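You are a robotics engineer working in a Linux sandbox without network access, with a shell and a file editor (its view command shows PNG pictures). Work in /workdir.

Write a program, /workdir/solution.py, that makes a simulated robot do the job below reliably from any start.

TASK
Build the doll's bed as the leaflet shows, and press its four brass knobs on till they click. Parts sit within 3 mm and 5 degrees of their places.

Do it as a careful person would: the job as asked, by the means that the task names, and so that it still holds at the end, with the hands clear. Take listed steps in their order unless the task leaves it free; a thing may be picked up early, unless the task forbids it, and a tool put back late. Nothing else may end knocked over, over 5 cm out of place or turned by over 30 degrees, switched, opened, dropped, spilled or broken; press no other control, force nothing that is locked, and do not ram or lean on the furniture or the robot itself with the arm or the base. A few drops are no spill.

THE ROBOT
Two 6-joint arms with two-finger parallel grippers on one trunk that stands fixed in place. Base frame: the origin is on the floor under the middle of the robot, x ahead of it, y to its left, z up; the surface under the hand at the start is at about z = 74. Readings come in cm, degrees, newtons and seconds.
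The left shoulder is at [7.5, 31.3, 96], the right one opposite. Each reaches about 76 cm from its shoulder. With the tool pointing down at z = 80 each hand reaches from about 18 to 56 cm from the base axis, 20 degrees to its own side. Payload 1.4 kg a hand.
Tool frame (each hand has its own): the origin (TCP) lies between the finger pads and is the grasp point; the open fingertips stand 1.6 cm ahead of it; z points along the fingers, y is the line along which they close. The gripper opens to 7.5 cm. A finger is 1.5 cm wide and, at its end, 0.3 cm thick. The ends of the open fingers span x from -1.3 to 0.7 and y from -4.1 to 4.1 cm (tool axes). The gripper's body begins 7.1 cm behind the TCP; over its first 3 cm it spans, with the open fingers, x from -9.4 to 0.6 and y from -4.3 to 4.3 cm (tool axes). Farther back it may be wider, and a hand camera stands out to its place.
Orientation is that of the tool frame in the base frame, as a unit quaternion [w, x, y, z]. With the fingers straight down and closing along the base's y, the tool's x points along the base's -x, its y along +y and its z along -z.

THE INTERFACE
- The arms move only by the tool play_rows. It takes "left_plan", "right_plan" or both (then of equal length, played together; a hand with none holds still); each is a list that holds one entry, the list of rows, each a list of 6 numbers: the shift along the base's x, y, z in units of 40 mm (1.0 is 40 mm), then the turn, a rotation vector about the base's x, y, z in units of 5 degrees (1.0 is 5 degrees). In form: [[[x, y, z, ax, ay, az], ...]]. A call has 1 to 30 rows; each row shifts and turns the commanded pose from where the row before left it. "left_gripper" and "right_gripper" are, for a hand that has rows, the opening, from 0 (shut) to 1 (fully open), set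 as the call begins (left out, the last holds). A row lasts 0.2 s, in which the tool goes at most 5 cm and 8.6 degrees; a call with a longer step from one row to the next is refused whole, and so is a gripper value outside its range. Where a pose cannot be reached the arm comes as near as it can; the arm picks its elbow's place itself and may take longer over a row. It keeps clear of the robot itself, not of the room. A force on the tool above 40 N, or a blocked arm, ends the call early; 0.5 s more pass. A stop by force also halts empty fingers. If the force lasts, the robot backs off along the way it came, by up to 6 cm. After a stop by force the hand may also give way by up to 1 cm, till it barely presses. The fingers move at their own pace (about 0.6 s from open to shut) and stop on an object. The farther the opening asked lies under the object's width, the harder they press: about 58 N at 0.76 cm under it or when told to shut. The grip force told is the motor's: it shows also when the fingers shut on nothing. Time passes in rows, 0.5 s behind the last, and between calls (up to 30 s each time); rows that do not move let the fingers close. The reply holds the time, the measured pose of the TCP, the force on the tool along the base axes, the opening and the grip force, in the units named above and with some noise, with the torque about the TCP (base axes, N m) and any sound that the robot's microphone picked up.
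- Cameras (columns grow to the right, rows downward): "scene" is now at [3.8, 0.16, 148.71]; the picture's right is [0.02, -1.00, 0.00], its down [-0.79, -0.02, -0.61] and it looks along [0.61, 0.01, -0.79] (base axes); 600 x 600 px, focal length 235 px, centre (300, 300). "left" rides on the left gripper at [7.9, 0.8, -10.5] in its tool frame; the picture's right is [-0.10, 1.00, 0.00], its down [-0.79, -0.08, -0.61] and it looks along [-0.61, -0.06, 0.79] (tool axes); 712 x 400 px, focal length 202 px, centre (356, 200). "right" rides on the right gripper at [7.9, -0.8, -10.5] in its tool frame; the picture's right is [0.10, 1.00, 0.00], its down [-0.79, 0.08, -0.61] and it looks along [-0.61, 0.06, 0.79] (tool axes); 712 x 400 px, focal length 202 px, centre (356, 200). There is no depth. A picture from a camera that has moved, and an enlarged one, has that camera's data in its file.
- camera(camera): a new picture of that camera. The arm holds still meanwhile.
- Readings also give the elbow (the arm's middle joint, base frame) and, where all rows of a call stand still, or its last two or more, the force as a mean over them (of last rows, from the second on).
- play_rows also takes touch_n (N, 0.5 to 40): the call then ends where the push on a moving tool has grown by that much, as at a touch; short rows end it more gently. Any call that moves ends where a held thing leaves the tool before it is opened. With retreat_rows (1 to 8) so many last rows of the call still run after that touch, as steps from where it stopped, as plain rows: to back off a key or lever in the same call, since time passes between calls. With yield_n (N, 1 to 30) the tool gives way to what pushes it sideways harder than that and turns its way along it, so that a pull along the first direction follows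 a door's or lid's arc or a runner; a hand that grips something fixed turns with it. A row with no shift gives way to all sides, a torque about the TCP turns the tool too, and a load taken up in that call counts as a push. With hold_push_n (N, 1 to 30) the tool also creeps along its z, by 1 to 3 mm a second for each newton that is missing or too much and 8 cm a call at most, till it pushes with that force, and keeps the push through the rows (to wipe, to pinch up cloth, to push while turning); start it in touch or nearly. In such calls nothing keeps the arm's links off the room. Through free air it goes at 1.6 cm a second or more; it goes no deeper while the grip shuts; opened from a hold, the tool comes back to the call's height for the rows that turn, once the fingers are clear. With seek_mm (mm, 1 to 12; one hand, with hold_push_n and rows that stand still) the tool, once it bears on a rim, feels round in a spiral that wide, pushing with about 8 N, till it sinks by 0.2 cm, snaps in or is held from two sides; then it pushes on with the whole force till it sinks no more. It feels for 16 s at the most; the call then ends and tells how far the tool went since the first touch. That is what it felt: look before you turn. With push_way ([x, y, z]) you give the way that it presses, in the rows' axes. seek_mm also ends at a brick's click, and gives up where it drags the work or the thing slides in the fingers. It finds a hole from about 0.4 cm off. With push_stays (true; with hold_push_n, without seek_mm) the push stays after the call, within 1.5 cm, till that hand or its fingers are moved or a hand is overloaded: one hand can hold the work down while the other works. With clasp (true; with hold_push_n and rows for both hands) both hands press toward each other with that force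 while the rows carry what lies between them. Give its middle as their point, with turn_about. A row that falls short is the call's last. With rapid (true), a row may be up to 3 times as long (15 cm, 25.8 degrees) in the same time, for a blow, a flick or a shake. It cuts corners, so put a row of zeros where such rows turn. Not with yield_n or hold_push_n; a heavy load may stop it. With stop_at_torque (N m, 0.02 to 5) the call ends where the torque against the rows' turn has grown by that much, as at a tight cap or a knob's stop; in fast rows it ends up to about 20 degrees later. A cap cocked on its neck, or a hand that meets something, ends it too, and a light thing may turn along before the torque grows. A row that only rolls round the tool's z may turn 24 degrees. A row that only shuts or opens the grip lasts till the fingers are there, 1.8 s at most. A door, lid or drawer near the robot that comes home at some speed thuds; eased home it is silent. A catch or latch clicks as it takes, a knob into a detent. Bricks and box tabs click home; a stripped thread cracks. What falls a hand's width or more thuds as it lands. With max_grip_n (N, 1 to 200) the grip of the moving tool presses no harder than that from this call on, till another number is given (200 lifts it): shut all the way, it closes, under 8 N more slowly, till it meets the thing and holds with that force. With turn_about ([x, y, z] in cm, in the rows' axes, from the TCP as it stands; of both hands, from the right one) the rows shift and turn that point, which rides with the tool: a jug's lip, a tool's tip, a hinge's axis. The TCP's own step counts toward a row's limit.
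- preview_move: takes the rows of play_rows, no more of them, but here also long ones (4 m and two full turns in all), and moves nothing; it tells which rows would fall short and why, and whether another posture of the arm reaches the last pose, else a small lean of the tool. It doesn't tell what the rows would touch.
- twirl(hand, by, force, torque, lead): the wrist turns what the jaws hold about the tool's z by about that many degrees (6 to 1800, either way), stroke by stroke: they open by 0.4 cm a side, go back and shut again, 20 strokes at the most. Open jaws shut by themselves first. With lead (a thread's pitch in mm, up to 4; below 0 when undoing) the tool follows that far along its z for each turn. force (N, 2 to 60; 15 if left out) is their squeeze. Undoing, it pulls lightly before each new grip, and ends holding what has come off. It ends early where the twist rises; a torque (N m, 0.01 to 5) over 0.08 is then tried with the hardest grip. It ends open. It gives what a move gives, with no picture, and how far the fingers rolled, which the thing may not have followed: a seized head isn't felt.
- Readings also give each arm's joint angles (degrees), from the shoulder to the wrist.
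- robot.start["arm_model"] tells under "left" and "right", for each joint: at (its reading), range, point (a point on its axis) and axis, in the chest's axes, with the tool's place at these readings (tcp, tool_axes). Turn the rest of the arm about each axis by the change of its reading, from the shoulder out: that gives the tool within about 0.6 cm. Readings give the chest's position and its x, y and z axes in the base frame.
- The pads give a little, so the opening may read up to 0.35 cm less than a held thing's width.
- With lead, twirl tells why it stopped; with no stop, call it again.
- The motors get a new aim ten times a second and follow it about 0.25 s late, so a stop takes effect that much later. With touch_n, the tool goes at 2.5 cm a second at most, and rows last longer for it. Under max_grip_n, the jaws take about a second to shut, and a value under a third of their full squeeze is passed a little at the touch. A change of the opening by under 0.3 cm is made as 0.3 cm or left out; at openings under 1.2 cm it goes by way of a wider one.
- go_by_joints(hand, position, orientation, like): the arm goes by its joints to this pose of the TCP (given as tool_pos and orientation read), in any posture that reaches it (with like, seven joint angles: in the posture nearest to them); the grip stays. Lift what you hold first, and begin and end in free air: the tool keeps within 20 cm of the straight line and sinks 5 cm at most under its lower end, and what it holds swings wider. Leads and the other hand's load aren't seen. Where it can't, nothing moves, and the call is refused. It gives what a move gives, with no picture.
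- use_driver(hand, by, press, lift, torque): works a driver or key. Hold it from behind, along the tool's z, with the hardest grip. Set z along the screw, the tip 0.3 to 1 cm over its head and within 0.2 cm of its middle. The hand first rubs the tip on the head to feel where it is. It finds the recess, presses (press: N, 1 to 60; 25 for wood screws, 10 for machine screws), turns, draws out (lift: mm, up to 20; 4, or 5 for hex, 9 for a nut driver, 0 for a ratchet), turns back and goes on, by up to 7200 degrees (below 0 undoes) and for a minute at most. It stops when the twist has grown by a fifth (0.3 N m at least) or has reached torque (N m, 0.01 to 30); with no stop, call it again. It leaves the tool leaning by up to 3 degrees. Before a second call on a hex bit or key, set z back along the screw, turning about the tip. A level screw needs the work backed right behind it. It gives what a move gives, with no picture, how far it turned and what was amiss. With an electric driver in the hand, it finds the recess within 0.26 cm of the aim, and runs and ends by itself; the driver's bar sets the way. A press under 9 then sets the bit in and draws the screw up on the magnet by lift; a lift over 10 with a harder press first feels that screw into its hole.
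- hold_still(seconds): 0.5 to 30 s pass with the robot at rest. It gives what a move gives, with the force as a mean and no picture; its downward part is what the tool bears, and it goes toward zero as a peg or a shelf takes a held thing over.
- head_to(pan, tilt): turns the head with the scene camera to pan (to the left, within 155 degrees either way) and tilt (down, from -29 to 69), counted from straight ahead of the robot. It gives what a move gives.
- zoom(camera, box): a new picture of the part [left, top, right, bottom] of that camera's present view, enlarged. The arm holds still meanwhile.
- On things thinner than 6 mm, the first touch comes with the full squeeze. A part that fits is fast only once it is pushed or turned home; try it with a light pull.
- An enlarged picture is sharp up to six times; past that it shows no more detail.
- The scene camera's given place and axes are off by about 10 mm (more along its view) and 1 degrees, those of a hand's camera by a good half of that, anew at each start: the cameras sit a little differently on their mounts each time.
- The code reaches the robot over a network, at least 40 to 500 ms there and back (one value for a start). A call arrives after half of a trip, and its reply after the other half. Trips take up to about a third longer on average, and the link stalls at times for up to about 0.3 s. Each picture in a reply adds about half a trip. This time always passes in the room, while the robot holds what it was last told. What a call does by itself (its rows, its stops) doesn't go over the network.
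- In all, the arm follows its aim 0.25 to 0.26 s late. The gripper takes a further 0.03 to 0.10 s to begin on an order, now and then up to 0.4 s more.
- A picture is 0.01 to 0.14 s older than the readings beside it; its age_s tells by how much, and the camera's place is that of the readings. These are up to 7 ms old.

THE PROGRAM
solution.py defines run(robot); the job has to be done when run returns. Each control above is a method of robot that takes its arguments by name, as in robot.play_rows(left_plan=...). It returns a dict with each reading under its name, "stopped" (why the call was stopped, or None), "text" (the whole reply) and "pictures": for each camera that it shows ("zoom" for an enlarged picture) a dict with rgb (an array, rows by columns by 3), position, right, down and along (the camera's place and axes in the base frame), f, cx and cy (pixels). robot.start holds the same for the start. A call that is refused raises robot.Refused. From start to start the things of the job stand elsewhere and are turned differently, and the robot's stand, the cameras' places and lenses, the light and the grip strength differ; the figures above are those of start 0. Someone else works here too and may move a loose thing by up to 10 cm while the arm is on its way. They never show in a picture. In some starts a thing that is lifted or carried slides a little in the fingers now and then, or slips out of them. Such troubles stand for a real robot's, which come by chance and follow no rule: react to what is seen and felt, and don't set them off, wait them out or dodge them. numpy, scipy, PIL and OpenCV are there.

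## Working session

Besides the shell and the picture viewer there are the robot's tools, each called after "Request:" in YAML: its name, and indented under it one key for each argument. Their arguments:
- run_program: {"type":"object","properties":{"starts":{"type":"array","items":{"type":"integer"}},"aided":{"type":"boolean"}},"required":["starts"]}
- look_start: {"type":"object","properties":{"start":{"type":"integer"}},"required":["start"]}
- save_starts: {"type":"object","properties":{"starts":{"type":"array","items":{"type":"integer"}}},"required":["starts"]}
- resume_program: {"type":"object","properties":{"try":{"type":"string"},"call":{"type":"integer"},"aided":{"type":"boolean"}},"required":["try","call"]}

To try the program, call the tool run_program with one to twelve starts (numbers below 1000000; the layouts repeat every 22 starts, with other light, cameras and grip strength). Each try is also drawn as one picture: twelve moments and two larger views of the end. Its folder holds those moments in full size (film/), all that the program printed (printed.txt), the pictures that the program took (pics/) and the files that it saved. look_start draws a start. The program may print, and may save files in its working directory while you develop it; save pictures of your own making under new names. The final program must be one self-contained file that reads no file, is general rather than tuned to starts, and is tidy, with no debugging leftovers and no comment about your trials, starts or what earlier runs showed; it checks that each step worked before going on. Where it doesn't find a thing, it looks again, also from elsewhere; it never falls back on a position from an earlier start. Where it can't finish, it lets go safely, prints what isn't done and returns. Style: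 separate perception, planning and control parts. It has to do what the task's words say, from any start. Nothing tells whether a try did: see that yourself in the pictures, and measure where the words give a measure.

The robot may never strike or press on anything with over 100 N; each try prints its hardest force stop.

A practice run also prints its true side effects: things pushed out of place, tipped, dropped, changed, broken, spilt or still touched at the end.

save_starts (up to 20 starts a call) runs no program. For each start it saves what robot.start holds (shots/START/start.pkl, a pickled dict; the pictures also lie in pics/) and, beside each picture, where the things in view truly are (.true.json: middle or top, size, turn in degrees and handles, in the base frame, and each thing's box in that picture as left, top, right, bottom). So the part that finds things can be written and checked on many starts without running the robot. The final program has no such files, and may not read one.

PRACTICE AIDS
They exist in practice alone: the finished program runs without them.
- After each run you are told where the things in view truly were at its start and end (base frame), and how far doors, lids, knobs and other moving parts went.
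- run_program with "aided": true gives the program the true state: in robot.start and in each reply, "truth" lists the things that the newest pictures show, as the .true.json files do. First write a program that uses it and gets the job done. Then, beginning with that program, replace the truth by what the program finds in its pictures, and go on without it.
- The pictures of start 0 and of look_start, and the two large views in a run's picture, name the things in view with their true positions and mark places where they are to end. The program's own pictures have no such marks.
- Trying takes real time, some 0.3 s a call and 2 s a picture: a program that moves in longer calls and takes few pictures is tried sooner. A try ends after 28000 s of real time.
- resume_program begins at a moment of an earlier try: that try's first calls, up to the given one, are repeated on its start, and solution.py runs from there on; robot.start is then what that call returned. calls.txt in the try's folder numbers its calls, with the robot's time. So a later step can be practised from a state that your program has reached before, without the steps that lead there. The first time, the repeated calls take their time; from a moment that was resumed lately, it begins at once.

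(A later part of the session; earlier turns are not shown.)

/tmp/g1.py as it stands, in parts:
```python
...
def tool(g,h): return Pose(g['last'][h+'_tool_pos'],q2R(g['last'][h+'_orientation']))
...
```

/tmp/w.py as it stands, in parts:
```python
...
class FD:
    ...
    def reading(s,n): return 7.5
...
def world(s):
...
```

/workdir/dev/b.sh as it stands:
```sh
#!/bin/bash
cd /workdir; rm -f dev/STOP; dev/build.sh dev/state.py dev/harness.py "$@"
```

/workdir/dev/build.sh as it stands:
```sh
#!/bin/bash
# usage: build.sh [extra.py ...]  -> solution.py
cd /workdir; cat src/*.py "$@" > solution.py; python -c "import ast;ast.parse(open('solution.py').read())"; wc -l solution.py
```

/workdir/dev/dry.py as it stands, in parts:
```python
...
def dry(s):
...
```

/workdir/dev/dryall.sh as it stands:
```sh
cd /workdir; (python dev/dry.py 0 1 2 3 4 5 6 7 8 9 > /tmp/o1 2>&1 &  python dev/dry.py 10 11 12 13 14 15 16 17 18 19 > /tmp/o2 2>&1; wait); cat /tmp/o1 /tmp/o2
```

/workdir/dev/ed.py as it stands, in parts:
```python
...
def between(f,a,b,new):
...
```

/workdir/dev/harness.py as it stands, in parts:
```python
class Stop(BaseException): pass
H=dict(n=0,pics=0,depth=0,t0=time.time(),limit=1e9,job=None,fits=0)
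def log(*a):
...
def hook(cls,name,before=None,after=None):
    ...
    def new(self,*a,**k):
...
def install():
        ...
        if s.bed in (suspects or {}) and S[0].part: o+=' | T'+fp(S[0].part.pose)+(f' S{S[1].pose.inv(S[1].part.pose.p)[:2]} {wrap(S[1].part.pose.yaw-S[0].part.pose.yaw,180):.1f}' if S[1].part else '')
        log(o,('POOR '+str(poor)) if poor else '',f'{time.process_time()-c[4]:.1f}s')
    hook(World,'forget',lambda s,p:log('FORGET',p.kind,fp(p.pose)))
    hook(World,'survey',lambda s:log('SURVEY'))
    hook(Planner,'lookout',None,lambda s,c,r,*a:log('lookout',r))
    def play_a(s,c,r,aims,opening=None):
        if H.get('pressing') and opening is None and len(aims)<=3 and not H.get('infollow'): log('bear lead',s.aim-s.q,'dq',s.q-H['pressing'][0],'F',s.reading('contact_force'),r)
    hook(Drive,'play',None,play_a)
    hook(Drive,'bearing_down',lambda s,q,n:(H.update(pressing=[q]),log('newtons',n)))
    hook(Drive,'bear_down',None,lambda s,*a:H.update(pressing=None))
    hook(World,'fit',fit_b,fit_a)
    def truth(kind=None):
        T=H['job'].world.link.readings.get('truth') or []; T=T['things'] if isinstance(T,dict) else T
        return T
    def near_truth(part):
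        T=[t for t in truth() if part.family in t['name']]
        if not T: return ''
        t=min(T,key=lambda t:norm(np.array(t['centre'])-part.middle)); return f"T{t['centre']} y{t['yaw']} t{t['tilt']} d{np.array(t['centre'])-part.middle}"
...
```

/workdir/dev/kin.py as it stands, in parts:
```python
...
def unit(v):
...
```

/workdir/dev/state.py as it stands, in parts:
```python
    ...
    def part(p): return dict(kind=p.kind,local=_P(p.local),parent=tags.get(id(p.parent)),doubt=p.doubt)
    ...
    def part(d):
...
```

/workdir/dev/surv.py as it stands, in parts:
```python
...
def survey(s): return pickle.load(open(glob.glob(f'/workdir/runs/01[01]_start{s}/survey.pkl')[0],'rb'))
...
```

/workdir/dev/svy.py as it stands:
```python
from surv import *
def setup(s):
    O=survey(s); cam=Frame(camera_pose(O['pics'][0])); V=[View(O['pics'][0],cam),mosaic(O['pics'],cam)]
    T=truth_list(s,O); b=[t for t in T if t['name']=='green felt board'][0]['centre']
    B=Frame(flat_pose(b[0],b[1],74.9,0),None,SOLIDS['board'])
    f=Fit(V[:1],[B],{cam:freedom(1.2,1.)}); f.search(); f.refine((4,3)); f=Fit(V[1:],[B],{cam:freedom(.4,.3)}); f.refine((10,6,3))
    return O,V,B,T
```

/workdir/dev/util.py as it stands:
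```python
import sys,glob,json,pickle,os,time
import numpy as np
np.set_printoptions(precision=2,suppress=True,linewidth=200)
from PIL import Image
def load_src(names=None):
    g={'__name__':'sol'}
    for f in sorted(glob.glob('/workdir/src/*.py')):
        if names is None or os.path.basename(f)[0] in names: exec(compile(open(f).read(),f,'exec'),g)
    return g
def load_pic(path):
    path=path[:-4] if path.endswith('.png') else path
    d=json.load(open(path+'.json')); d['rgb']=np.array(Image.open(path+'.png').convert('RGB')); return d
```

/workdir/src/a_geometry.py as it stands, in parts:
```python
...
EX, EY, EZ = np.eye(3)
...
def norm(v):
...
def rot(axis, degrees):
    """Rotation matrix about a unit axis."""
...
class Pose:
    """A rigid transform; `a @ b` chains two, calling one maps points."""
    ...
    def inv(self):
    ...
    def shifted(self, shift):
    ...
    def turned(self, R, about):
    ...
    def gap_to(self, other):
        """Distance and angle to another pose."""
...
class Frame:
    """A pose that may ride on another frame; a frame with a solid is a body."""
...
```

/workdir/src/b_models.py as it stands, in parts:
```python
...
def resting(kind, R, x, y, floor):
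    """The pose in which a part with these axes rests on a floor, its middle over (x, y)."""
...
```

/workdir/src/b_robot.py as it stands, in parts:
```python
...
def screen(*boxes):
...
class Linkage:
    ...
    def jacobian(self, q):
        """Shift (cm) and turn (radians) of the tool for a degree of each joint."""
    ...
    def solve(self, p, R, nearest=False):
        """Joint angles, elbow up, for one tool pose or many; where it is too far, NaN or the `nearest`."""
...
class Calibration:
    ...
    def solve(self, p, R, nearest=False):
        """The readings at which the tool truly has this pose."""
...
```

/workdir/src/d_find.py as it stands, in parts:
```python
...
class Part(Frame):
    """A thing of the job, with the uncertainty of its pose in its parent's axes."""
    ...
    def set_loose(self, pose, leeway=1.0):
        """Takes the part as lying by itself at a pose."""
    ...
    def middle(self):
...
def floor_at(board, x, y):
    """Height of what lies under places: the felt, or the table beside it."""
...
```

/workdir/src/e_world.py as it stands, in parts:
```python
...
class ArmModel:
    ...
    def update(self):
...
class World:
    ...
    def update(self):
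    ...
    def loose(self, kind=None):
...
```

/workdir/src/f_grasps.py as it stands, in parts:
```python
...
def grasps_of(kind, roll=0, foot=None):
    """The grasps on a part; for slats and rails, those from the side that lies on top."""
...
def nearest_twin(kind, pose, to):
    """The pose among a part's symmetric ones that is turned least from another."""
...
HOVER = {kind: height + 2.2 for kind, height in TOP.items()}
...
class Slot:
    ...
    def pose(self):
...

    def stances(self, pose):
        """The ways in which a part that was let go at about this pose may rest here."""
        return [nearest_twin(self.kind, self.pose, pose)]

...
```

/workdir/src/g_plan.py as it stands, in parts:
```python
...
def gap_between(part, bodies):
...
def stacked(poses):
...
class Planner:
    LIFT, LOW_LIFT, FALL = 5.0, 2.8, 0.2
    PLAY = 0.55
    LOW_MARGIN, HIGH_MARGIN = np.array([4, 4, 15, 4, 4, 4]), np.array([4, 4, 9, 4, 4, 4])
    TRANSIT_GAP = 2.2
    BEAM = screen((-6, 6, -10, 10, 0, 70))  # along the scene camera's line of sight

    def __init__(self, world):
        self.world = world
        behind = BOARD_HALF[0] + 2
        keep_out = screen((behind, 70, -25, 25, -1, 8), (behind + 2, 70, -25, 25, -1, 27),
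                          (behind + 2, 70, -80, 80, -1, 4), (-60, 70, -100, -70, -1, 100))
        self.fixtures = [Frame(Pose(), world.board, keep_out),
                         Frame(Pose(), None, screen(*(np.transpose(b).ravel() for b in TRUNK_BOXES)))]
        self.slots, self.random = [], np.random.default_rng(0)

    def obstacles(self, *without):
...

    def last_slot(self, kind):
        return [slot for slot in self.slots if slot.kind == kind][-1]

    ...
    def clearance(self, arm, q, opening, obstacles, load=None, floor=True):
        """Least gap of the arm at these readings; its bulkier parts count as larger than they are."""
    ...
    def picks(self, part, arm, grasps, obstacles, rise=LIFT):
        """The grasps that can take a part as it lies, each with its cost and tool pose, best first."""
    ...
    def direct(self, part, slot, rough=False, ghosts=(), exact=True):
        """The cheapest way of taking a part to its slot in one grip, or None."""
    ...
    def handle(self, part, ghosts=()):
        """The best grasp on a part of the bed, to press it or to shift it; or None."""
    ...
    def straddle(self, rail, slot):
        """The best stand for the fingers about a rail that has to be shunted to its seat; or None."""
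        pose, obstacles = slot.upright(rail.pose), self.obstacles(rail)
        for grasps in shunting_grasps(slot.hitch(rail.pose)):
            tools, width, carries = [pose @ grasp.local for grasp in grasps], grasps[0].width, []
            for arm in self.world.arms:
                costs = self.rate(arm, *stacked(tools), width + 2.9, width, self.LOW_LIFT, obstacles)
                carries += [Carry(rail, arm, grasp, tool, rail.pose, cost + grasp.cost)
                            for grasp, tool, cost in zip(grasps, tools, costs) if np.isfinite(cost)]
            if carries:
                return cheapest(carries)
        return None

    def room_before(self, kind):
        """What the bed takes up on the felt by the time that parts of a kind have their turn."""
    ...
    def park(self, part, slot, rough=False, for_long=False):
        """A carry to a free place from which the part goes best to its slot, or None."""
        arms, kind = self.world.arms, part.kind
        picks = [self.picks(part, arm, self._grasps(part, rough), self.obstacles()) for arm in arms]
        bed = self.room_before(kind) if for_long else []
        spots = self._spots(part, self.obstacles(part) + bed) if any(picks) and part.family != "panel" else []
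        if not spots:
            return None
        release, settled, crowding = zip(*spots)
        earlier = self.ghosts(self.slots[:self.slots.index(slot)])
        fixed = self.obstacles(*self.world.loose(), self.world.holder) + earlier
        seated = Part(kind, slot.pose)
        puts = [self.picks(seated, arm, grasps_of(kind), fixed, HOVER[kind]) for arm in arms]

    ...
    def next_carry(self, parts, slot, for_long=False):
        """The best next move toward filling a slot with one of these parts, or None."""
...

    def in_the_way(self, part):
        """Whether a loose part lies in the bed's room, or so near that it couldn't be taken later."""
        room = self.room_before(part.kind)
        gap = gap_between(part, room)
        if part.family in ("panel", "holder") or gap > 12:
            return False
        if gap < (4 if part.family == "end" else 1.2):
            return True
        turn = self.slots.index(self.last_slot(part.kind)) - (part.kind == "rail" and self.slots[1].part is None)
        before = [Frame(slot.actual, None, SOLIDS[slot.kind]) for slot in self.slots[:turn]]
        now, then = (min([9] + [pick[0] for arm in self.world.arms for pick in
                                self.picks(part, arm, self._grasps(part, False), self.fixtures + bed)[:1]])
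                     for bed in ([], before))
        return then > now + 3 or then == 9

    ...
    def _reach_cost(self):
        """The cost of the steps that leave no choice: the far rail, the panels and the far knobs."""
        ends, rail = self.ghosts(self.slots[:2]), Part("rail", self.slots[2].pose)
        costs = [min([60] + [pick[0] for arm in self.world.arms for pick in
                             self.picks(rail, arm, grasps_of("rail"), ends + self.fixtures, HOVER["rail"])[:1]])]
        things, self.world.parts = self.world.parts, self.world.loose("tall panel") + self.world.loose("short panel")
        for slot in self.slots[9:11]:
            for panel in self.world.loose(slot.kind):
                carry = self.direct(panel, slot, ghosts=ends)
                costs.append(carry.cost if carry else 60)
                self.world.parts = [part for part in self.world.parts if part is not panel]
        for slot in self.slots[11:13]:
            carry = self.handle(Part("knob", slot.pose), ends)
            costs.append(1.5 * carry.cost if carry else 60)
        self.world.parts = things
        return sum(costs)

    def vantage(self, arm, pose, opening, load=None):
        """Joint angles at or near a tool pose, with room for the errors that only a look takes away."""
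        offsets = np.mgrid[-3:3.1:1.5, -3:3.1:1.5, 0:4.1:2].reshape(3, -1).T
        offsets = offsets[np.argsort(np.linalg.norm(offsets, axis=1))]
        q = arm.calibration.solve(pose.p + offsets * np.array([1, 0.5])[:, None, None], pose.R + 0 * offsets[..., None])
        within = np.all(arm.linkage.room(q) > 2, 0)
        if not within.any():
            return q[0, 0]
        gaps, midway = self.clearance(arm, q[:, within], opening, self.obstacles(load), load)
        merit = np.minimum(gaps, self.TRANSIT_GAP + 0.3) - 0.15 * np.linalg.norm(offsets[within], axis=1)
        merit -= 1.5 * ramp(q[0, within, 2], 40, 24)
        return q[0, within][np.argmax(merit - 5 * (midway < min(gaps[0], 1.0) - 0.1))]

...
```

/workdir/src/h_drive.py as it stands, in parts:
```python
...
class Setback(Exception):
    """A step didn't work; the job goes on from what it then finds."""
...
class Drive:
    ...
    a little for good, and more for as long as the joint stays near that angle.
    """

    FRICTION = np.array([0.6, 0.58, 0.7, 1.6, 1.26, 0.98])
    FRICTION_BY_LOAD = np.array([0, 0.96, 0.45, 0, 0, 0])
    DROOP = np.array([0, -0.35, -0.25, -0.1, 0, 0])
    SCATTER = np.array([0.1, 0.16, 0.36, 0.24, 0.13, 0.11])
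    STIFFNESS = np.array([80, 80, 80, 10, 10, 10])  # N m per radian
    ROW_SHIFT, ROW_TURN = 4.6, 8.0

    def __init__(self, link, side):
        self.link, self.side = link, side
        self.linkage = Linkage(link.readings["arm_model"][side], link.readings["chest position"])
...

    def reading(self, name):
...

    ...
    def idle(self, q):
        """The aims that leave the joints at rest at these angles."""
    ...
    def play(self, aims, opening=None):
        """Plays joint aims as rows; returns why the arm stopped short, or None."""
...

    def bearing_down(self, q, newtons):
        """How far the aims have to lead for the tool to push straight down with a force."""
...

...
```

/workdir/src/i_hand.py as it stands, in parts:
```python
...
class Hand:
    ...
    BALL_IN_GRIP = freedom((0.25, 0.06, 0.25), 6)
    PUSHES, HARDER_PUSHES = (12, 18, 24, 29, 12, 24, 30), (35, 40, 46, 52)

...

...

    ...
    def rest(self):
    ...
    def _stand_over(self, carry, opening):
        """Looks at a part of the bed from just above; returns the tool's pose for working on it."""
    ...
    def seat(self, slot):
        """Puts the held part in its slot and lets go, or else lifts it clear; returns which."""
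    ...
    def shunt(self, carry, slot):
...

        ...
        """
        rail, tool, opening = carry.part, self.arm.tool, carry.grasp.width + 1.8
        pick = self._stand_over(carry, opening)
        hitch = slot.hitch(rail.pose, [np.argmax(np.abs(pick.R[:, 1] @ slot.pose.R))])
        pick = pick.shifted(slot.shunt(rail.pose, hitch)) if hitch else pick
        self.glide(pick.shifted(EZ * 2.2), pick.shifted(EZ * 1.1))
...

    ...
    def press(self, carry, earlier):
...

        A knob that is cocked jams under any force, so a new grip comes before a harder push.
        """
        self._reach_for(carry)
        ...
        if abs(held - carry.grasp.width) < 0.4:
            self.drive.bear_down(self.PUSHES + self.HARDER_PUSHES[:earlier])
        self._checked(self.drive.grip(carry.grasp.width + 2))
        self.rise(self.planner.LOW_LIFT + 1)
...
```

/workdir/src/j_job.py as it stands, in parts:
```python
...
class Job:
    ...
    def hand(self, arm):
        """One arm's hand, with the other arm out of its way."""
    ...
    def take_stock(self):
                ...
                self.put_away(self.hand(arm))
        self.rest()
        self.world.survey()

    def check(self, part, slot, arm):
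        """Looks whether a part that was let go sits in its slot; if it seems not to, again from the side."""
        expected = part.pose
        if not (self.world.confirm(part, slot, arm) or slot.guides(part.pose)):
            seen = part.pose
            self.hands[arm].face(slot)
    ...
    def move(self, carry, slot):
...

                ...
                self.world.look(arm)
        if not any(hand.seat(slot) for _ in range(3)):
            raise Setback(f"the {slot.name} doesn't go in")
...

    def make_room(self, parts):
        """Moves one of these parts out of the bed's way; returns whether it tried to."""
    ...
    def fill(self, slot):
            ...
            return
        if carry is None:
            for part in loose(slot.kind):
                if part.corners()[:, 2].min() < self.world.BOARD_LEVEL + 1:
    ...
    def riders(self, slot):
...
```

```bash
cd /workdir; grep -n "class Part" -A32 src/d_find.py; grep -n "def quality" -A14 src/c_fit.py; python - <<'E'
import sys; sys.path.insert(0,'dev'); from ed import *
between(R,'    def bearing_down(self, q, newtons):',None,'''    def bearing(self, q, force):
        """How far the aims have to lead for the tool to push with a force."""
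        torque = np.degrees(force @ self.linkage.jacobian(q)[:3]) / 100
        return np.degrees(torque / self.STIFFNESS)

    def bear_down(self, forces, slant):
        """Pushes down, and aside by a share, with one force after another till a click is heard; then eases off."""
        q, clicks = self.q, self.link.clicks
        lead = self.bearing(q, slant - EZ)
        for newtons in np.minimum(forces, self.MOST_TRAIL / norm(self.linkage.jacobian(q)[:3] @ lead)):
            stopped = self.play([self.idle(q) + newtons * lead] * 2)
            slack = self.reading("contact_force")[2] < 0.75 * newtons - 13
            if slack:  # under the load the robot has dropped the aim
                self.aim, self.adrift = self.q, True
            if stopped or slack or self.link.clicks > clicks:
                break
        self.play(np.linspace(self.aim, self.idle(self.q), 4)[1:])
''')
sub(R,'''    ROW_SHIFT, ROW_TURN = 4.6, 8.0
''','''    ROW_SHIFT, ROW_TURN = 4.6, 8.0
    MOST_TRAIL = 15.5  # a tool that is farther from its aim counts as blocked
''')
sub(H,'PUSHES, HARDER_PUSHES = (12, 18, 24, 29, 12, 24, 30), (35, 40, 46, 52)','PUSHES, HARDER_PUSHES = (12, 18, 24, 29, 29, 35, 35), (35, 40, 40, 46)')
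sub(H,'''        A knob that is cocked jams under any force, so a new grip comes before a harder push.
''','''        A push that is a little askew jams the knob, so each new try leans it another way.
''')
sub(H,'''            self.drive.bear_down(self.PUSHES + self.HARDER_PUSHES[:earlier])
''','''            outward = unit((self.arm.tool.pose.p - self.arm.linkage.base) * (1, 1, 0))
            slant = 0.1 * (earlier > 0) * rot(EZ, 137 * (earlier - 1)) @ outward
            self.drive.bear_down(self.PUSHES + self.HARDER_PUSHES[:earlier], slant)
''')
sub(H,'''        rail, tool, opening = carry.part, self.arm.tool, carry.grasp.width + 1.8
        pick = self._stand_over(carry, opening)
        hitch = slot.hitch(rail.pose, [np.argmax(np.abs(pick.R[:, 1] @ slot.pose.R))])
''','''        rail, tool, axis = carry.part, self.arm.tool, np.argmax(np.abs(carry.pick.R[:, 1] @ slot.pose.R))
        pick = self._stand_over(carry, carry.grasp.width + (2.6 if axis else 1.8))
        hitch = slot.hitch(rail.pose, [axis])
''')
sub(P,'width + 2.9, width','width + 3.3, width')
sub(P,'costs.append(1.5 * carry.cost if carry else 60)','costs.append(2.2 * carry.cost if carry else 60)')
sub(J,'''        if not any(hand.seat(slot) for _ in range(3)):''','''        if any(support.part is None for support in slot.supports):
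            raise Setback(f"what bears the {slot.name} has moved")
        if not any(hand.seat(slot) for _ in range(3)):''')
sub(J,'''        self.rest()
        self.world.survey()
''','''        self.rest()
        self.world.survey()
        ends, rails = self.planner.slots[:2], self.planner.slots[2:4]
        if not any(slot.part or self.riders(slot) for slot in rails):
            for slot, leeway in zip(ends, ((3.0, 6), (1.0, 4))):
                if slot.part and np.any(np.greater(slot.gap_to(slot.part.pose), leeway)):
                    slot.vacate()
''')
sub(G,'''    def stances(self, pose):
        """The ways''','''    def gap_to(self, pose):
        return nearest_twin(self.kind, self.pose, pose).gap_to(pose)

    def vacate(self):
        part, self.part = self.part, None
        part.slot = None
        part.set_loose(part.pose)

    def stances(self, pose):
        """The ways''')
s=open('dev/harness.py').read()
s=s.replace("hook(Drive,'bearing_down',lambda s,q,n:(H.update(pressing=[q]),log('newtons',n)))","hook(Drive,'bearing',None,lambda s,c,r,q,f:H.update(pressing=[q,r]))")
s=s.replace("not H.get('infollow'): log('bear lead'","not H.get('infollow'): len(aims)==2 and log('newtons',round(float((aims[0]-s.idle(H['pressing'][0]))[1]/H['pressing'][1][1]))); log('bear lead'")
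s=s.replace("    def near_truth(part):\n","    def near_truth(part):\n        if part is None: return ''\n")
open('dev/harness.py','w').write(s)
E
dev/b.sh
```

```text
56:class Part(Frame):
57-    """A thing of the job, with the uncertainty of its pose in its parent's axes."""
58-
59-    def __init__(self, kind, pose):
60-        super().__init__(pose, None, SOLIDS[kind])
61-        self.kind, self.family, self.slot = kind, family(kind), None
62-        self.set_loose(pose)
63-
64-    def set_loose(self, pose, leeway=1.0):
65-        """Takes the part as lying by itself at a pose."""
66-        self.place(pose)
67-        self.doubt = on_table(0.12, 7 / self.solid.radius) * leeway
68-
69-    @property
70-    def middle(self):
71-        return self.pose(self.solid.centre)
72-
73-    def corners(self, margin=0.0):
74-        return self.pose(self.solid.box(margin))
75-
76-
77-def floor_at(board, x, y):
78-    """Height of what lies under places: the felt, or the table beside it."""
79-    local = board.pose.inv(np.stack(np.broadcast_arrays(x, y, 0.0), -1))
80-    return board.pose.p[2] - BOARD_THICK * np.any(np.abs(local[..., :2]) > BOARD_HALF, -1)
81-
82-
83-def on_edge(kind, pose, board):
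84-    """Whether a part lies across the board's edge, where it may tilt."""
85-    return kind in ("slat", "rail", "knob") and np.ptp(floor_at(board, *pose(SOLIDS[kind].box())[:, :2].T)) > 0
86-
87-
88-def bedded(kind, pose, board):
311:    def quality(self, body=None):
312-        """Share of a body's edge points (or of all) that lie on an edge in the pictures."""
313-        hits = [h for b, own in self.support.items() if body in (None, b) for h in own]
314-        return float(np.sum(hits) / (len(hits) + 4))
315-
316-    def seen(self, body):
317-        return len(self.support.get(body, ()))
3288 solution.py
```

```bash
cd /workdir; echo '{"setbacks":7,"limit":2800}' > dev/cfg.json; (python dev/mock.py 3 2>&1 | tail -3) & (python dev/mock.py 14 2>&1 | tail -3); wait; time bash dev/dryall.sh 2>&1 | tail -24 | cut -c1-200
```

```text
    ob=Drive.bearing_down
       ^^^^^^^^^^^^^^^^^^
AttributeError: type object 'Drive' has no attribute 'bearing_down'. Did you mean: 'bear_down'?
    ob=Drive.bearing_down
       ^^^^^^^^^^^^^^^^^^
AttributeError: type object 'Drive' has no attribute 'bearing_down'. Did you mean: 'bear_down'?
5 n15 y6 2s csL5 ckR4 ckL5 eL1 eL2 rL2/1 rL1/0 sL1 sL1 sL1 sL1 sL2 FAIL tall panel[] pR1 kL1/0 kR1/1 kR1/0 kL3/0 = 17 8s
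6 n15 y2 3s csL6 ckR6 ckR4 eL1 eR2 rL2/1 rL6~/0 sL1 sL1 sL1 sL1 sL1 pR2 pR0 kR1/1 kR1/1 kR3/0 _R6 kR1/0 = 19 9s
7 n15 y-6 4s csR4 ckL8 ckL5 eL1 eR1 rR1/0 rL2/0 sL1 sR1 sL1 sL1 sL6~ pR1 pR0 kL1/2 kL1/0 kR4/0 kR1/0 = 18 10s
Traceback (most recent call last):
  File "/workdir/dev/dry.py", line 61, in <module>
    for s in ([int(a) for a in sys.argv[1:]] or range(20)): dry(s)
                                                            ~~~^^^
  File "/workdir/dev/dry.py", line 55, in dry
    try: J.fill(cur)
         ~~~~~~^^^^^
  File "/workdir/src/j_job.py", line 141, in fill
    if blocking and self.stage == 0 and not self.resited:
                                            ^^^^^^^^^^^^
AttributeError: 'Job' object has no attribute 'resited'
10 n15 y-12 3s ceR4 ckR4 ckR7 eL2 eR1 rR2/0 rL3/0 sL1 _L3 sR1 sL1 _L4 sR1 sL5~ pR1 pR0 kR1/3 kR1/0 _R5 kR1/0 _R6 kR1/0 = 22 12s
11 n15 y0 2s ckL6 ckL4 ckR4 ckR5 eL1 eR3 rL3/1 rL1/0 sL1 sL1 sL1 sL1 sL6~ pR2 pR0 kL1/1 kR1/0 kL1/0 kR1/0 = 19 10s
12 n15 y-6 3s csL5 ckL8~ ckR4 ckR4 eL2 eR1 _L5 rR2/1 rL3/0 sL1 _L6 sR3 sL1 sL2 sL5 pR2 pR1 kR2/5 kR1/1 kL0/0 kR1/0 = 21 11s
13 n15 y-12 3s csR3 ckR4 ckR6 ckL5 eL2 eR1 rR2/0 rL3/0 sL1 sR0 sL1 sL3 sL5~ pR1 pR0 kR1/3 _R3 kR1/0 kL1/0 _R4 kR0/0 = 21 11s
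14 n15 y2 3s csL4 ckR5 ckR5 eL2 eR2 _L5 rR2/2 rL2/0 sL1 sL1 sL1 sL1 sL2 pR3 pR1 kR1/2 kR1/2 _R4 kR1/0 _R4 kR1/0 = 21 9s
15 n15 y6 3s csR6 csL7 csL12~ eL2 eR1 rL2/1 rR5~/0 sL0 sR0 sL0 sL1 sL1 pR4 pR0 kR2/0 kR2/1 kR3/0 kR1/0 = 18 10s
16 n14 y-16 2s ckR3 ckR3 ckR4 eR2 eR1 rR1/0 rR1/0 sL1 sR2 sL1 _L4 sR1 sL6~ pR1 pR1 kR1/3 kR1/0 _R4 kR1/0 = 19 8s
17 n15 y-2 3s ckR4 ckR3 eL2 eR2 _L5 rR2/1 rL2/0 sL1 sL2 sL1 sL1 sL2 pR2 pR0 kR1/3 kR1/1 kR2/0 kR2/0 = 18 9s
18 n15 y2 3s csL6 ckR3 ckR5 eL2 eR2 _L5 rR2/2 rL2/0 sL1 sL1 sL1 sL1 sL6~ pR3 pR1 kR4/2 kR1/2 kR2/0 _R5 kR1/0 = 20 10s
19 n15 y0 3s ckR4 ckR4 ckL5 eL2 eR2 _L5 rR2/1 _L5 rL1/0 sL1 sL2 sL1 sL2 sL4 pR2 pR1 kL1/2 kR1/2 kR3/0 _R5 kR1/0 = 21 10s
real	1m41.950s
user	3m7.713s
sys	0m0.596s
```

```bash
cd /workdir; grep -n "bearing_down" -B2 -A6 dev/mock.py; cat dev/dry.py; cat dev/dryall.sh
```

```text
42-def cl(h,part,grasp,pick): M.width=grasp.width; oc(h,part,grasp,pick)
43-Hand._close_on=cl
44:ob=Drive.bearing_down
45-def bd(d,q,n): M.pressing=n>12; return ob(d,q,n)*0
46:Drive.bearing_down=bd; og=Drive.grip
47-def gr(d,o): M.pressing=False; return og(d,o)
48-Drive.grip=gr; op=Hand.press
49-def pr(h,c,e): M.width=2.2; op(h,c,e)
50-Hand.press=pr; oc2=World.confirm
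51-def cf(W,part,slot,arm):
52-    r=oc2(W,part,slot,arm)
import sys; sys.path.insert(0,'/workdir/dev')
from svy import *
class FD:
    def __init__(s,side,st): s.side=side; s.linkage=Linkage(st['arm_model'][side],st['chest position']); s.q=s.linkage.from_reading(st[side+'_joint angles'])
    def reading(s,n): return 7.5
class FL:
    def __init__(s,st): s.readings=dict(st)
def true_world(s):
    st=pickle.load(open(f'/workdir/shots/{s}/start.pkl','rb')); W=World(FL(st),[FD(h,st) for h in('left','right')])
    for a in W.arms: a.drive.q=rest_joints(a)
    W.update()
    T=truth_list(s,survey(s)) if s in SURV else truth_all(s); rng=np.random.default_rng(s)
    for t in T:
        k=KIND.get(t['name']); c=t['centre']
        if k is None: continue
        if k=='board': W.board.local=flat_pose(c[0],c[1],74.9,0); continue
        yaw=t['yaw']+(0 if k in('rail','slat') else 90)
        if k=='knob': R=rot(EZ,t['yaw'])@rot(EX,162 if t['tilt']>120 else 90)
        else: R=rot(EZ,yaw)@rot(EX,90 if t['tilt']>60 else 0)
        p=Part(k,resting(k,R,c[0],c[1],t['foot_top_z'][0] if k!='knob' else c[2]-(1.1 if t['tilt']<120 else 1.4)))
        if k=='tall end': p.local=flat_pose(*p.pose.p,0)
        if k=='holder': W.holder=p
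        else: W.parts.append(p)
    return W
def do(P,c,log,tag,slot=None):
    W=P.world; a=c.arm
    for o in W.arms:
        if o is not a: o.drive.q=rest_joints(o)
    W.update()
    q=a.calibration.solve(c.pick.p+EZ*P.LIFT,c.pick.R); r1=P.route(a,P.vantage(a,c.pick.shifted(EZ*P.LIFT),c.grasp.span+2),c.grasp.span+2); a.drive.q=q; W.update()
    c.part.place(Pose(c.part.pose.p+EZ*P.LIFT,c.part.pose.R)); c.part.parent=a.tool; c.part.local=c.grasp.local.inv
    t=c.release@c.grasp.local; q=a.calibration.solve(t.p+EZ*(HOVER[c.part.kind] if c.settled is None else P.LIFT),t.R); r2=P.route(a,P.vantage(a,a.calibration.pose(q),c.grasp.width,c.part),c.grasp.width,c.part); a.drive.q=a.calibration.solve(t.p+EZ*P.LIFT,t.R); W.update()
    lo=''
    if slot is not None and c.settled is None and slot.kind!='tall end':
        qa=a.drive.q; a.drive.q=q; W.update(); o=[x for x in W.arms if x is not a][0]; ql=P.lookout(o,slot); lo='!L' if ql is None else '' if P.route(o,ql,7.5) else '!LR'; a.drive.q=qa; W.update()
    c.part.place(c.settled or c.release)
    ln=np.degrees(np.arccos(-t.R[2,2])); lp=np.degrees(np.arccos(-c.pick.R[2,2]))
    log.append(f"{tag}{a.side[0].upper()}{c.cost:.0f}"+'~'*c.grasp.rough+(f'<{lp:.0f}/{ln:.0f}>' if VERB else '')+('' if r1 else '!R1')+('' if r2 else '!R2')+lo)
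def desc(L): return str([(p.middle[:2].round().astype(int).tolist(),round(p.pose.yaw),round(p.pose.tilt)) for p in L])
def dry(s):
    W=true_world(s); P=Planner(W); t0=time.time(); P.choose_site(); log=[f'{s} n{len(W.parts)} y{P.slots[0].pose.p[1]-13.5:.0f} {time.time()-t0:.0f}s']; n=[0]
    J=Job.__new__(Job); J.world,J.planner,J.clearings=W,P,collections.Counter(); J.search=lambda k:None
    def move(c,sl):
        do(P,c,log,c.part.family[0] if c.settled is None else '_' if sl is cur else 'c'+c.part.family[0],sl); n[0]+=1
        if c.settled is None:
            c.part.local=sl.pose; c.part.slot=sl; sl.part=c.part
            if sl.kind=='knob': pr=P.handle(c.part); log[-1]+=f'/{pr.cost:.0f}' if pr else 'NOPRESS'
            if sl in P.slots[3:4]+P.slots[8:9]+P.slots[10:11]+P.slots[14:]: h=P.handle(P.slots[10].part or P.slots[1].part); log[-1]+='' if h else '[NOSQ]'
            if sl.kind=='rail': h=P.handle(c.part); log[-1]+=f'/{h.cost:.0f}' if h else '[NOSHUNT]'
        return True
    J.move=move
    for cur in P.slots:
        for k in range(12):
            if cur.part or not W.loose(cur.kind): break
            try: J.fill(cur)
            except Setback: log.append('FAIL '+cur.name+desc(W.loose(cur.kind))); break
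        else: log.append('LOOP '+cur.name)
    print(' '.join(log),f'= {n[0]} {time.time()-t0:.0f}s'); return W,P
VERB=0
if __name__=='__main__':
    for s in ([int(a) for a in sys.argv[1:]] or range(20)): dry(s)
cd /workdir; (python dev/dry.py 0 1 2 3 4 5 6 7 8 9 > /tmp/o1 2>&1 &  python dev/dry.py 10 11 12 13 14 15 16 17 18 19 > /tmp/o2 2>&1; wait); cat /tmp/o1 /tmp/o2
```

```bash
cd /workdir; sed -i 's/J.search=lambda k:None/J.search=lambda k:None; J.resited=False/' dev/dry.py; sed -i 's/^ob=Drive.bearing_down/ob=Drive.bearing/; s/^def bd(d,q,n): M.pressing=n>12; return ob(d,q,n)\*0/def bd(d,q,n): M.pressing=True; return ob(d,q,n)*1e-3/; s/^Drive.bearing_down=bd/Drive.bearing=bd/' dev/mock.py; head -5 /tmp/o1; cat > /tmp/t12.py <<'E'
import sys; sys.path.insert(0,'/workdir/dev')
from dry import *
W,P=dry(5)
print([(p.kind,p.pose.p.round(1)) for p in W.things if p.family in('panel','holder')],P.slots[9].pose.p)
E
python /tmp/t12.py;  (python dev/mock.py 3 2>&1 | tail -3) & (python dev/mock.py 14 2>&1 | tail -3); wait
```

```text
0 n15 y-5 3s ckR4 ckR3 ckR5 eL1 eR2 _L4 rR1/1 rL2/0 sL1 sL3 sL2 sL1 _L5 sL1 pR1 pR0 kR1/1 kR1/0 kR1/0 _R4 kR0/0 = 21 10s
1 n15 y-6 3s ckR4 ckR5 eL2 eR1 _L5 rR2/1 rL3/0 sL1 _L5 sR2 sL1 sL2 sL9~ pR2 pR1 kR1/5 kR2/1 kR1/0 kR2/0 = 19 10s
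2 n15 y-6 3s ckR4 ckR3 ckR4 ckR4 eL2 eR2 _L5 rR2/1 rL3/0 sL1 _L5 sR2 sL1 sL2 sL3 pR2 pR1 kR1/5 kR1/1 kR1/0 kR1/0 = 21 11s
3 n15 y-2 3s csL4 csL6 ckR6 ckR4 eL2 eR3 _L5 rR2/1 rL2/0 sL1 sL2 sL1 sL2 sL6~ pR2 pR1 kR4/3 kR2/1 kR1/0 kR1/0 = 20 11s
4 n15 y-12 3s csR4 ckR5 eL2 eR1 rR2/0 rL3/0 sR1 _L3 sR1 sL1 sL3 sL2 pR1 pR0 kR1/3 kR1/0 kR4/0 _R5 kR1/0 = 19 11s
5 n15 y6 2s csL5 ckR4 ckL5 eL1 eL2 rL2/1 rL1/0 sL1 sL1 sL1 sL1 sL2 FAIL tall panel[] pR1 kL1/0 kR1/1 kR1/0 kL3/0 = 17 8s
[('short panel', array([41.4, -8. , 82.4])), ('holder', array([ 48.5, -18.5,  74.9]))] [41.4  19.   82.35]
undone [] calls 772 pics 412 real 16 cpu 17
undone [] calls 768 pics 411 real 16 cpu 18
```

```bash
cd /workdir; cat > /tmp/t12.py <<'E'
import sys; sys.path.insert(0,'/workdir/dev')
from dry import *
of=Job.fill
def fill(J,slot):
    if slot.kind=='tall panel':
        P=J.planner; W=J.world; part=W.loose('tall panel')[0]; print([(p.kind,p.pose.p.round(0)) for p in W.loose()])
        for a in W.arms:
            g=grasps_of('tall panel'); pk=P.picks(part,a,g,P.obstacles()); pk0=P.picks(part,a,g,P.fixtures+[W.holder,part]+W.loose('short panel'))
            pu=P.picks(Part('tall panel',slot.pose),a,g,P.obstacles(part),HOVER['tall panel'])
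            I=lambda L:sorted((g.index(x[1]),round(float(x[0]),1)) for x in L)
            print(a.side,'pick',I(pk),'\n free',I(pk0),'\n put',I(pu))
    of(J,slot)
Job.fill=fill
W,P=dry(5)
E
python /tmp/t12.py
```

```text
[('tall panel', array([ 48., -21.,  76.])), ('short panel', array([ 48., -16.,  76.])), ('knob', array([ 33., -23.,  76.])), ('knob', array([59., -0., 76.])), ('knob', array([34., 45., 76.])), ('knob', array([ 43., -31.,  75.]))]
left pick [] 
 free [(9, 5.0), (20, 3.2), (42, 3.0)] 
 put [(4, 0.7), (5, 0.2), (6, 0.5), (7, 0.8), (8, 1.1), (9, 1.8), (15, 0.7), (16, 0.4), (17, 0.6), (18, 0.9), (19, 1.2), (20, 2.1), (26, 1.0), (27, 0.4), (28, 0.6), (29, 0.9), (30, 2.0), (37, 0.9), (38, 0.7), (39, 0.9), (40, 2.0), (41, 1.7), (42, 2.7), (48, 1.5), (49, 0.7), (50, 1.0)]
right pick [(3, 1.1), (4, 0.3), (5, 0.5), (6, 0.8), (7, 1.1), (8, 1.4), (14, 0.7), (15, 0.4), (16, 0.6), (17, 0.8), (18, 1.1), (19, 1.5), (26, 0.5), (27, 0.7), (28, 0.9), (29, 1.2), (30, 1.6), (36, 0.7), (37, 0.6), (38, 0.9), (39, 1.1), (40, 1.4), (41, 1.8), (48, 0.9), (49, 1.1), (50, 1.3), (51, 1.6)] 
 free [(3, 1.1), (4, 0.3), (5, 0.5), (6, 0.8), (7, 1.1), (8, 1.4), (9, 2.8), (14, 0.7), (15, 0.4), (16, 0.6), (17, 0.8), (18, 1.1), (19, 1.5), (20, 2.0), (26, 0.5), (27, 0.7), (28, 0.9), (29, 1.2), (30, 1.6), (36, 0.7), (37, 0.6), (38, 0.9), (39, 1.1), (40, 1.4), (41, 1.8), (42, 2.6), (48, 0.9), (49, 1.1), (50, 1.3), (51, 1.6)] 
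 put [(9, 3.0), (20, 2.8), (42, 2.8)]
5 n15 y6 2s csL5 ckR4 ckL5 eL1 eL2 rL2/1 rL1/0 sL1 sL1 sL1 sL1 sL2 FAIL tall panel[] pR1 kL1/0 kR1/1 kR1/0 kL3/0 = 17 8s
```

```bash
cd /workdir; python - <<'E'
import sys; sys.path.insert(0,'dev'); from ed import *
sub(P,'''        self.slots, self.random = [], np.random.default_rng(0)
''','''        self.slots, self.reserved, self.random = [], [], np.random.default_rng(0)
''')
sub(P,'''    BEAM = screen((-6, 6, -10, 10, 0, 70))  # along the scene camera's line of sight
''','''    BEAM = screen((-6, 6, -10, 10, 0, 70))  # along the scene camera's line of sight
    HAND_ROOM = screen((-10, 12, -5, 5, -20, 2))
''')
sub(P,'''        bed = self.room_before(kind) if for_long else []
''','''        bed = self.room_before(kind) + self.reserved if for_long else []
''')
sub(P,'''    def last_slot(self, kind):''','''    @contextlib.contextmanager
    def only(self, parts):
        """Plans as if there were no other parts than these."""
        everything, self.world.parts = self.world.parts, parts
        yield
        self.world.parts = everything

    def last_slot(self, kind):''')
sub(P,'''    def in_the_way(self, part):''','''    def hindrances(self, slot):
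        """The other loose parts that keep the hands from those for a slot; the room that they take is reserved."""
        others = [part for part in self.world.loose() if part.kind != slot.kind and part.family != "panel"]
        with self.only([part for part in self.world.parts if part not in others]):
            carry = self.next_carry(self.world.loose(slot.kind), slot)
        if carry is None:
            return []
        tools = [carry.pick, carry.release @ carry.grasp.local]
        self.reserved = [Frame(tool, None, self.HAND_ROOM) for tool in tools]
        q, opening = carry.arm.calibration.solve(*stacked(tools)), carry.grasp.span + 2 * self.PLAY
        return [part for part in others if self.clearance(carry.arm, q, opening, [part], floor=False).min() < 0.5]

    def in_the_way(self, part):''')
between(P,'''        things, self.world.parts = self.world.parts, self.world.loose("tall panel")''','''    def vantage(''','''        panels = self.world.loose("tall panel") + self.world.loose("short panel")
        for k, panel in enumerate(panels):
            with self.only(panels[k:]):
                carry = self.direct(panel, self.last_slot(panel.kind), ghosts=ends)
            costs.append(carry.cost if carry else 60)
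        for slot in self.slots[11:13]:
            with self.only([]):
                carry = self.handle(Part("knob", slot.pose), ends)
            costs.append(2.2 * carry.cost if carry else 60)
        return sum(costs)

''')
sub(J,'''        if carry is None:
            for part in loose(slot.kind):''','''        if carry is None and self.make_room(planner.hindrances(slot)):
            return
        if carry is None:
            for part in loose(slot.kind):''')
E
dev/b.sh; python dev/dry.py 5; bash dev/dryall.sh 2>&1 | cut -c1-200
```

```text
3309 solution.py
5 n15 y6 2s csL5 ckR4 ckL5 eL1 eL2 rL2/1 rL1/0 sL1 sL1 sL1 sL1 sL2 ckL5 pR3 pR1 kL1/0 kR1/1 kL2/0 kL1/0 = 19 9s
0 n15 y-5 3s ckR4 ckR3 ckR5 eL1 eR2 _L4 rR1/1 rL2/0 sL1 sL3 sL2 sL1 _L5 sL1 pR1 pR0 kR1/1 kR1/0 kR1/0 _R4 kR0/0 = 21 10s
1 n15 y-6 3s ckR4 ckR5 eL2 eR1 _L5 rR2/1 rL3/0 sL1 _L5 sR2 sL1 sL2 sL9~ pR2 pR1 kR1/5 kR2/1 kR1/0 kR2/0 = 19 9s
2 n15 y-6 3s ckR4 ckR3 ckR4 ckR4 eL2 eR2 _L5 rR2/1 rL3/0 sL1 _L5 sR2 sL1 sL2 sL3 pR2 pR1 kR1/5 kR1/1 kR1/0 kR1/0 = 21 10s
3 n15 y-2 3s csL4 csL6 ckR6 ckR4 eL2 eR3 _L5 rR2/1 rL2/0 sL1 sL2 sL1 sL2 sL6~ pR2 pR1 kR4/3 kR2/1 kR1/0 kR1/0 = 20 10s
4 n15 y-12 3s csR4 ckR5 eL2 eR1 rR2/0 rL3/0 sR1 _L3 sR1 sL1 sL3 sL2 pR1 pR0 kR1/3 kR1/0 kR4/0 _R5 kR1/0 = 19 11s
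5 n15 y6 2s csL5 ckR4 ckL5 eL1 eL2 rL2/1 rL1/0 sL1 sL1 sL1 sL1 sL2 ckL5 pR3 pR1 kL1/0 kR1/1 kL2/0 kL1/0 = 19 10s
6 n15 y2 3s csL6 ckR6 ckR4 eL1 eR2 rL2/1 rL6~/0 sL1 sL1 sL1 sL1 sL1 pR2 pR0 kR1/1 kR1/1 kR3/0 _R6 kR1/0 = 19 10s
7 n15 y-6 4s csR4 ckL8 ckL5 eL1 eR1 rR1/0 rL2/0 sL1 sR1 sL1 sL1 sL6~ pR1 pR0 kL1/2 kL1/0 kR4/0 kR1/0 = 18 10s
8 n14 y2 2s crR4 csR4 csR6 csL7 eR3 eR1 rR1/1 rR2/0 sR1 sR1 sL1 sL2 sL4~ pR3 pR1 kR2/1 kR1/1 kR3/0 = 18 11s
9 n15 y0 3s csL5 ckR7~ ckR4 eL2 eR1 _L5 rR2/1 rL2/0 sL1 sL2 sL1 sL1 sL2 pR2 pR1 kR3/2 kR1/2 kR3/0 _R5 kR1/0 = 20 10s
10 n15 y-12 3s ceR4 ckR4 ckR7 eL2 eR1 rR2/0 rL3/0 sL1 _L3 sR1 sL1 _L4 sR1 sL5~ pR1 pR0 kR1/3 kR1/0 _R5 kR1/0 _R6 kR1/0 = 22 12s
11 n15 y0 2s ckL6 ckL4 ckR4 ckR5 eL1 eR3 rL3/1 rL1/0 sL1 sL1 sL1 sL1 sL6~ pR2 pR0 kL1/1 kR1/0 kL1/0 kR1/0 = 19 9s
12 n15 y-6 3s csL5 ckL8~ ckR4 ckR4 eL2 eR1 _L5 rR2/1 rL3/0 sL1 _L6 sR3 sL1 sL2 sL5 pR2 pR1 kR2/5 kR1/1 kL0/0 kR1/0 = 21 10s
13 n15 y-12 3s csR3 ckR4 ckR6 ckL5 eL2 eR1 rR2/0 rL3/0 sL1 sR0 sL1 sL3 sL5~ pR1 pR0 kR1/3 _R3 kR1/0 kL1/0 _R4 kR0/0 = 21 10s
14 n15 y2 3s csL4 ckR5 ckR5 eL2 eR2 _L5 rR2/2 rL2/0 sL1 sL1 sL1 sL1 sL2 pR3 pR1 kR1/2 kR1/2 _R4 kR1/0 _R4 kR1/0 = 21 9s
15 n15 y6 3s csR6 csL7 csL12~ eL2 eR1 rL2/1 rR5~/0 sL0 sR0 sL0 sL1 sL1 pR4 pR0 kR2/0 kR2/1 kR3/0 kR1/0 = 18 10s
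16 n14 y-16 2s ckR3 ckR3 ckR4 eR2 eR1 rR1/0 rR1/0 sL1 sR2 sL1 _L4 sR1 sL6~ pR1 pR1 kR1/3 kR1/0 _R4 kR1/0 = 19 8s
17 n15 y-2 3s ckR4 ckR3 eL2 eR2 _L5 rR2/1 rL2/0 sL1 sL2 sL1 sL1 sL2 pR2 pR0 kR1/3 kR1/1 kR2/0 kR2/0 = 18 9s
18 n15 y2 3s csL6 ckR3 ckR5 eL2 eR2 _L5 rR2/2 rL2/0 sL1 sL1 sL1 sL1 sL6~ pR3 pR1 kR4/2 kR1/2 kR2/0 _R5 kR1/0 = 20 10s
19 n15 y0 3s ckR4 ckR4 ckL5 eL2 eR2 _L5 rR2/1 _L5 rL1/0 sL1 sL2 sL1 sL2 sL4 pR2 pR1 kL1/2 kR1/2 kR3/0 _R5 kR1/0 = 21 9s
```

```bash
cd /workdir; cat > dev/mix.py <<'E'
import sys; sys.path.insert(0,'/workdir/dev')
import dry as D
from dry import *
tw=D.true_world
def mixed(n):
    rng=np.random.default_rng(n); a,b,c=rng.integers(0,20,3); W=tw(a); B=tw(b); C=tw(c)
    old=W.board.pose; new=Pose(B.board.pose.p+np.r_[rng.uniform(-1.2,1.2),rng.uniform(-3,3),0],rot(EZ,rng.uniform(-1,1)))
    W.board.local=new
    for t in W.things: t.local=new@old.inv@t.local
    keep=[p for p in W.parts if p.family in('panel','rail','slat') or p.kind=='tall end']
    for p in C.parts:
        if p.kind in('knob','short end'):
            p.local=new@C.board.pose.inv@p.local
            if p.kind=='knob': p.local=p.local.turned(rot(EZ,rng.uniform(0,360)),p.pose.p)
            for k in range(200):
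                if gap_between(p,keep+[W.holder])>0.8: break
                p.local=p.local.shifted(np.r_[rng.normal(0,1,2),0])
            if p.kind=='knob': p.local=resting('knob',p.pose.R,*p.middle[:2],float(floor_at(W.board,*p.middle[:2])))
            keep.append(p)
    W.parts=keep
    return W
D.true_world=mixed
for n in range(int(sys.argv[1]),int(sys.argv[2])):
    try: D.dry(n)
    except Exception as e: import traceback; print(n,'CRASH',traceback.format_exc()[-300:])
    sys.stdout.flush()
E
cp -r src bak/src_0800; timeout 100 python dev/mix.py 100 104; mkdir -p /tmp/snap; cat dev/env.py | head -20
```

```text
100 n15 y-26 2s csR5 csR7 ckR5 ckR5 ckR5 ckR5 eR2 eR2 rR0/0 rR1/0 sR1 sR1 sR1 sR2 _L10~ sR1 pR1 pR1 kR1/1 kR1/0 kR2/0 kR1/0 = 22 12s
101 n15 y1 3s csL6 ckR3 ckR4 ckL5 eL2 eR2 _L5 rR2/2 _L13~ rL1/0 sL1 sL2 sL1 sL3 sL5~ pR2 pR1 kR1/3 kR1/2 kL1/0 _R4 kR1/0 = 22 11s
102 CRASH                    ~~~~~~~~~^^^^^^^^^^^^^^^^^^^^^^^^^^^^^
  File "/workdir/src/g_plan.py", line 223, in park
    earlier = self.ghosts(self.slots[:self.slots.index(slot)])
                                      ~~~~~~~~~~~~~~~~^^^^^^
ValueError: <sol.RailSlot object at 0x7f66dd0e2cb0> is not in list

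103 n15 y4 3s ckR4 ckR4 eL1 eR1 rL2/1 rL1/0 sL0 sL1 sL1 sL1 sL6~ pR3 pR0 kR1/0 kR1/1 _R5 kR1/0 _R7 kR1/0 = 19 9s
import os; os.environ['OMP_NUM_THREADS']=os.environ['OPENBLAS_NUM_THREADS']='1'
from util import *
globals().update({k:v for k,v in load_src().items() if k!='__name__'})
exec(open('/workdir/dev/draw.py').read()); exec(open('/workdir/dev/truth.py').read())
```

```bash
cd /workdir; python - <<'E'
s=open('dev/dry.py').read()
s=s.replace("    for cur in P.slots:\n        for k in range(12):\n","    for ix in range(15):\n        for k in range(12):\n            cur=P.slots[ix]\n")
open('dev/dry.py','w').write(s)
E
dev/b.sh; nohup nice -n 19 python dev/mix.py 102 400 > /tmp/mix1.txt 2>&1 &
sleep 1
```

```text
3309 solution.py
```

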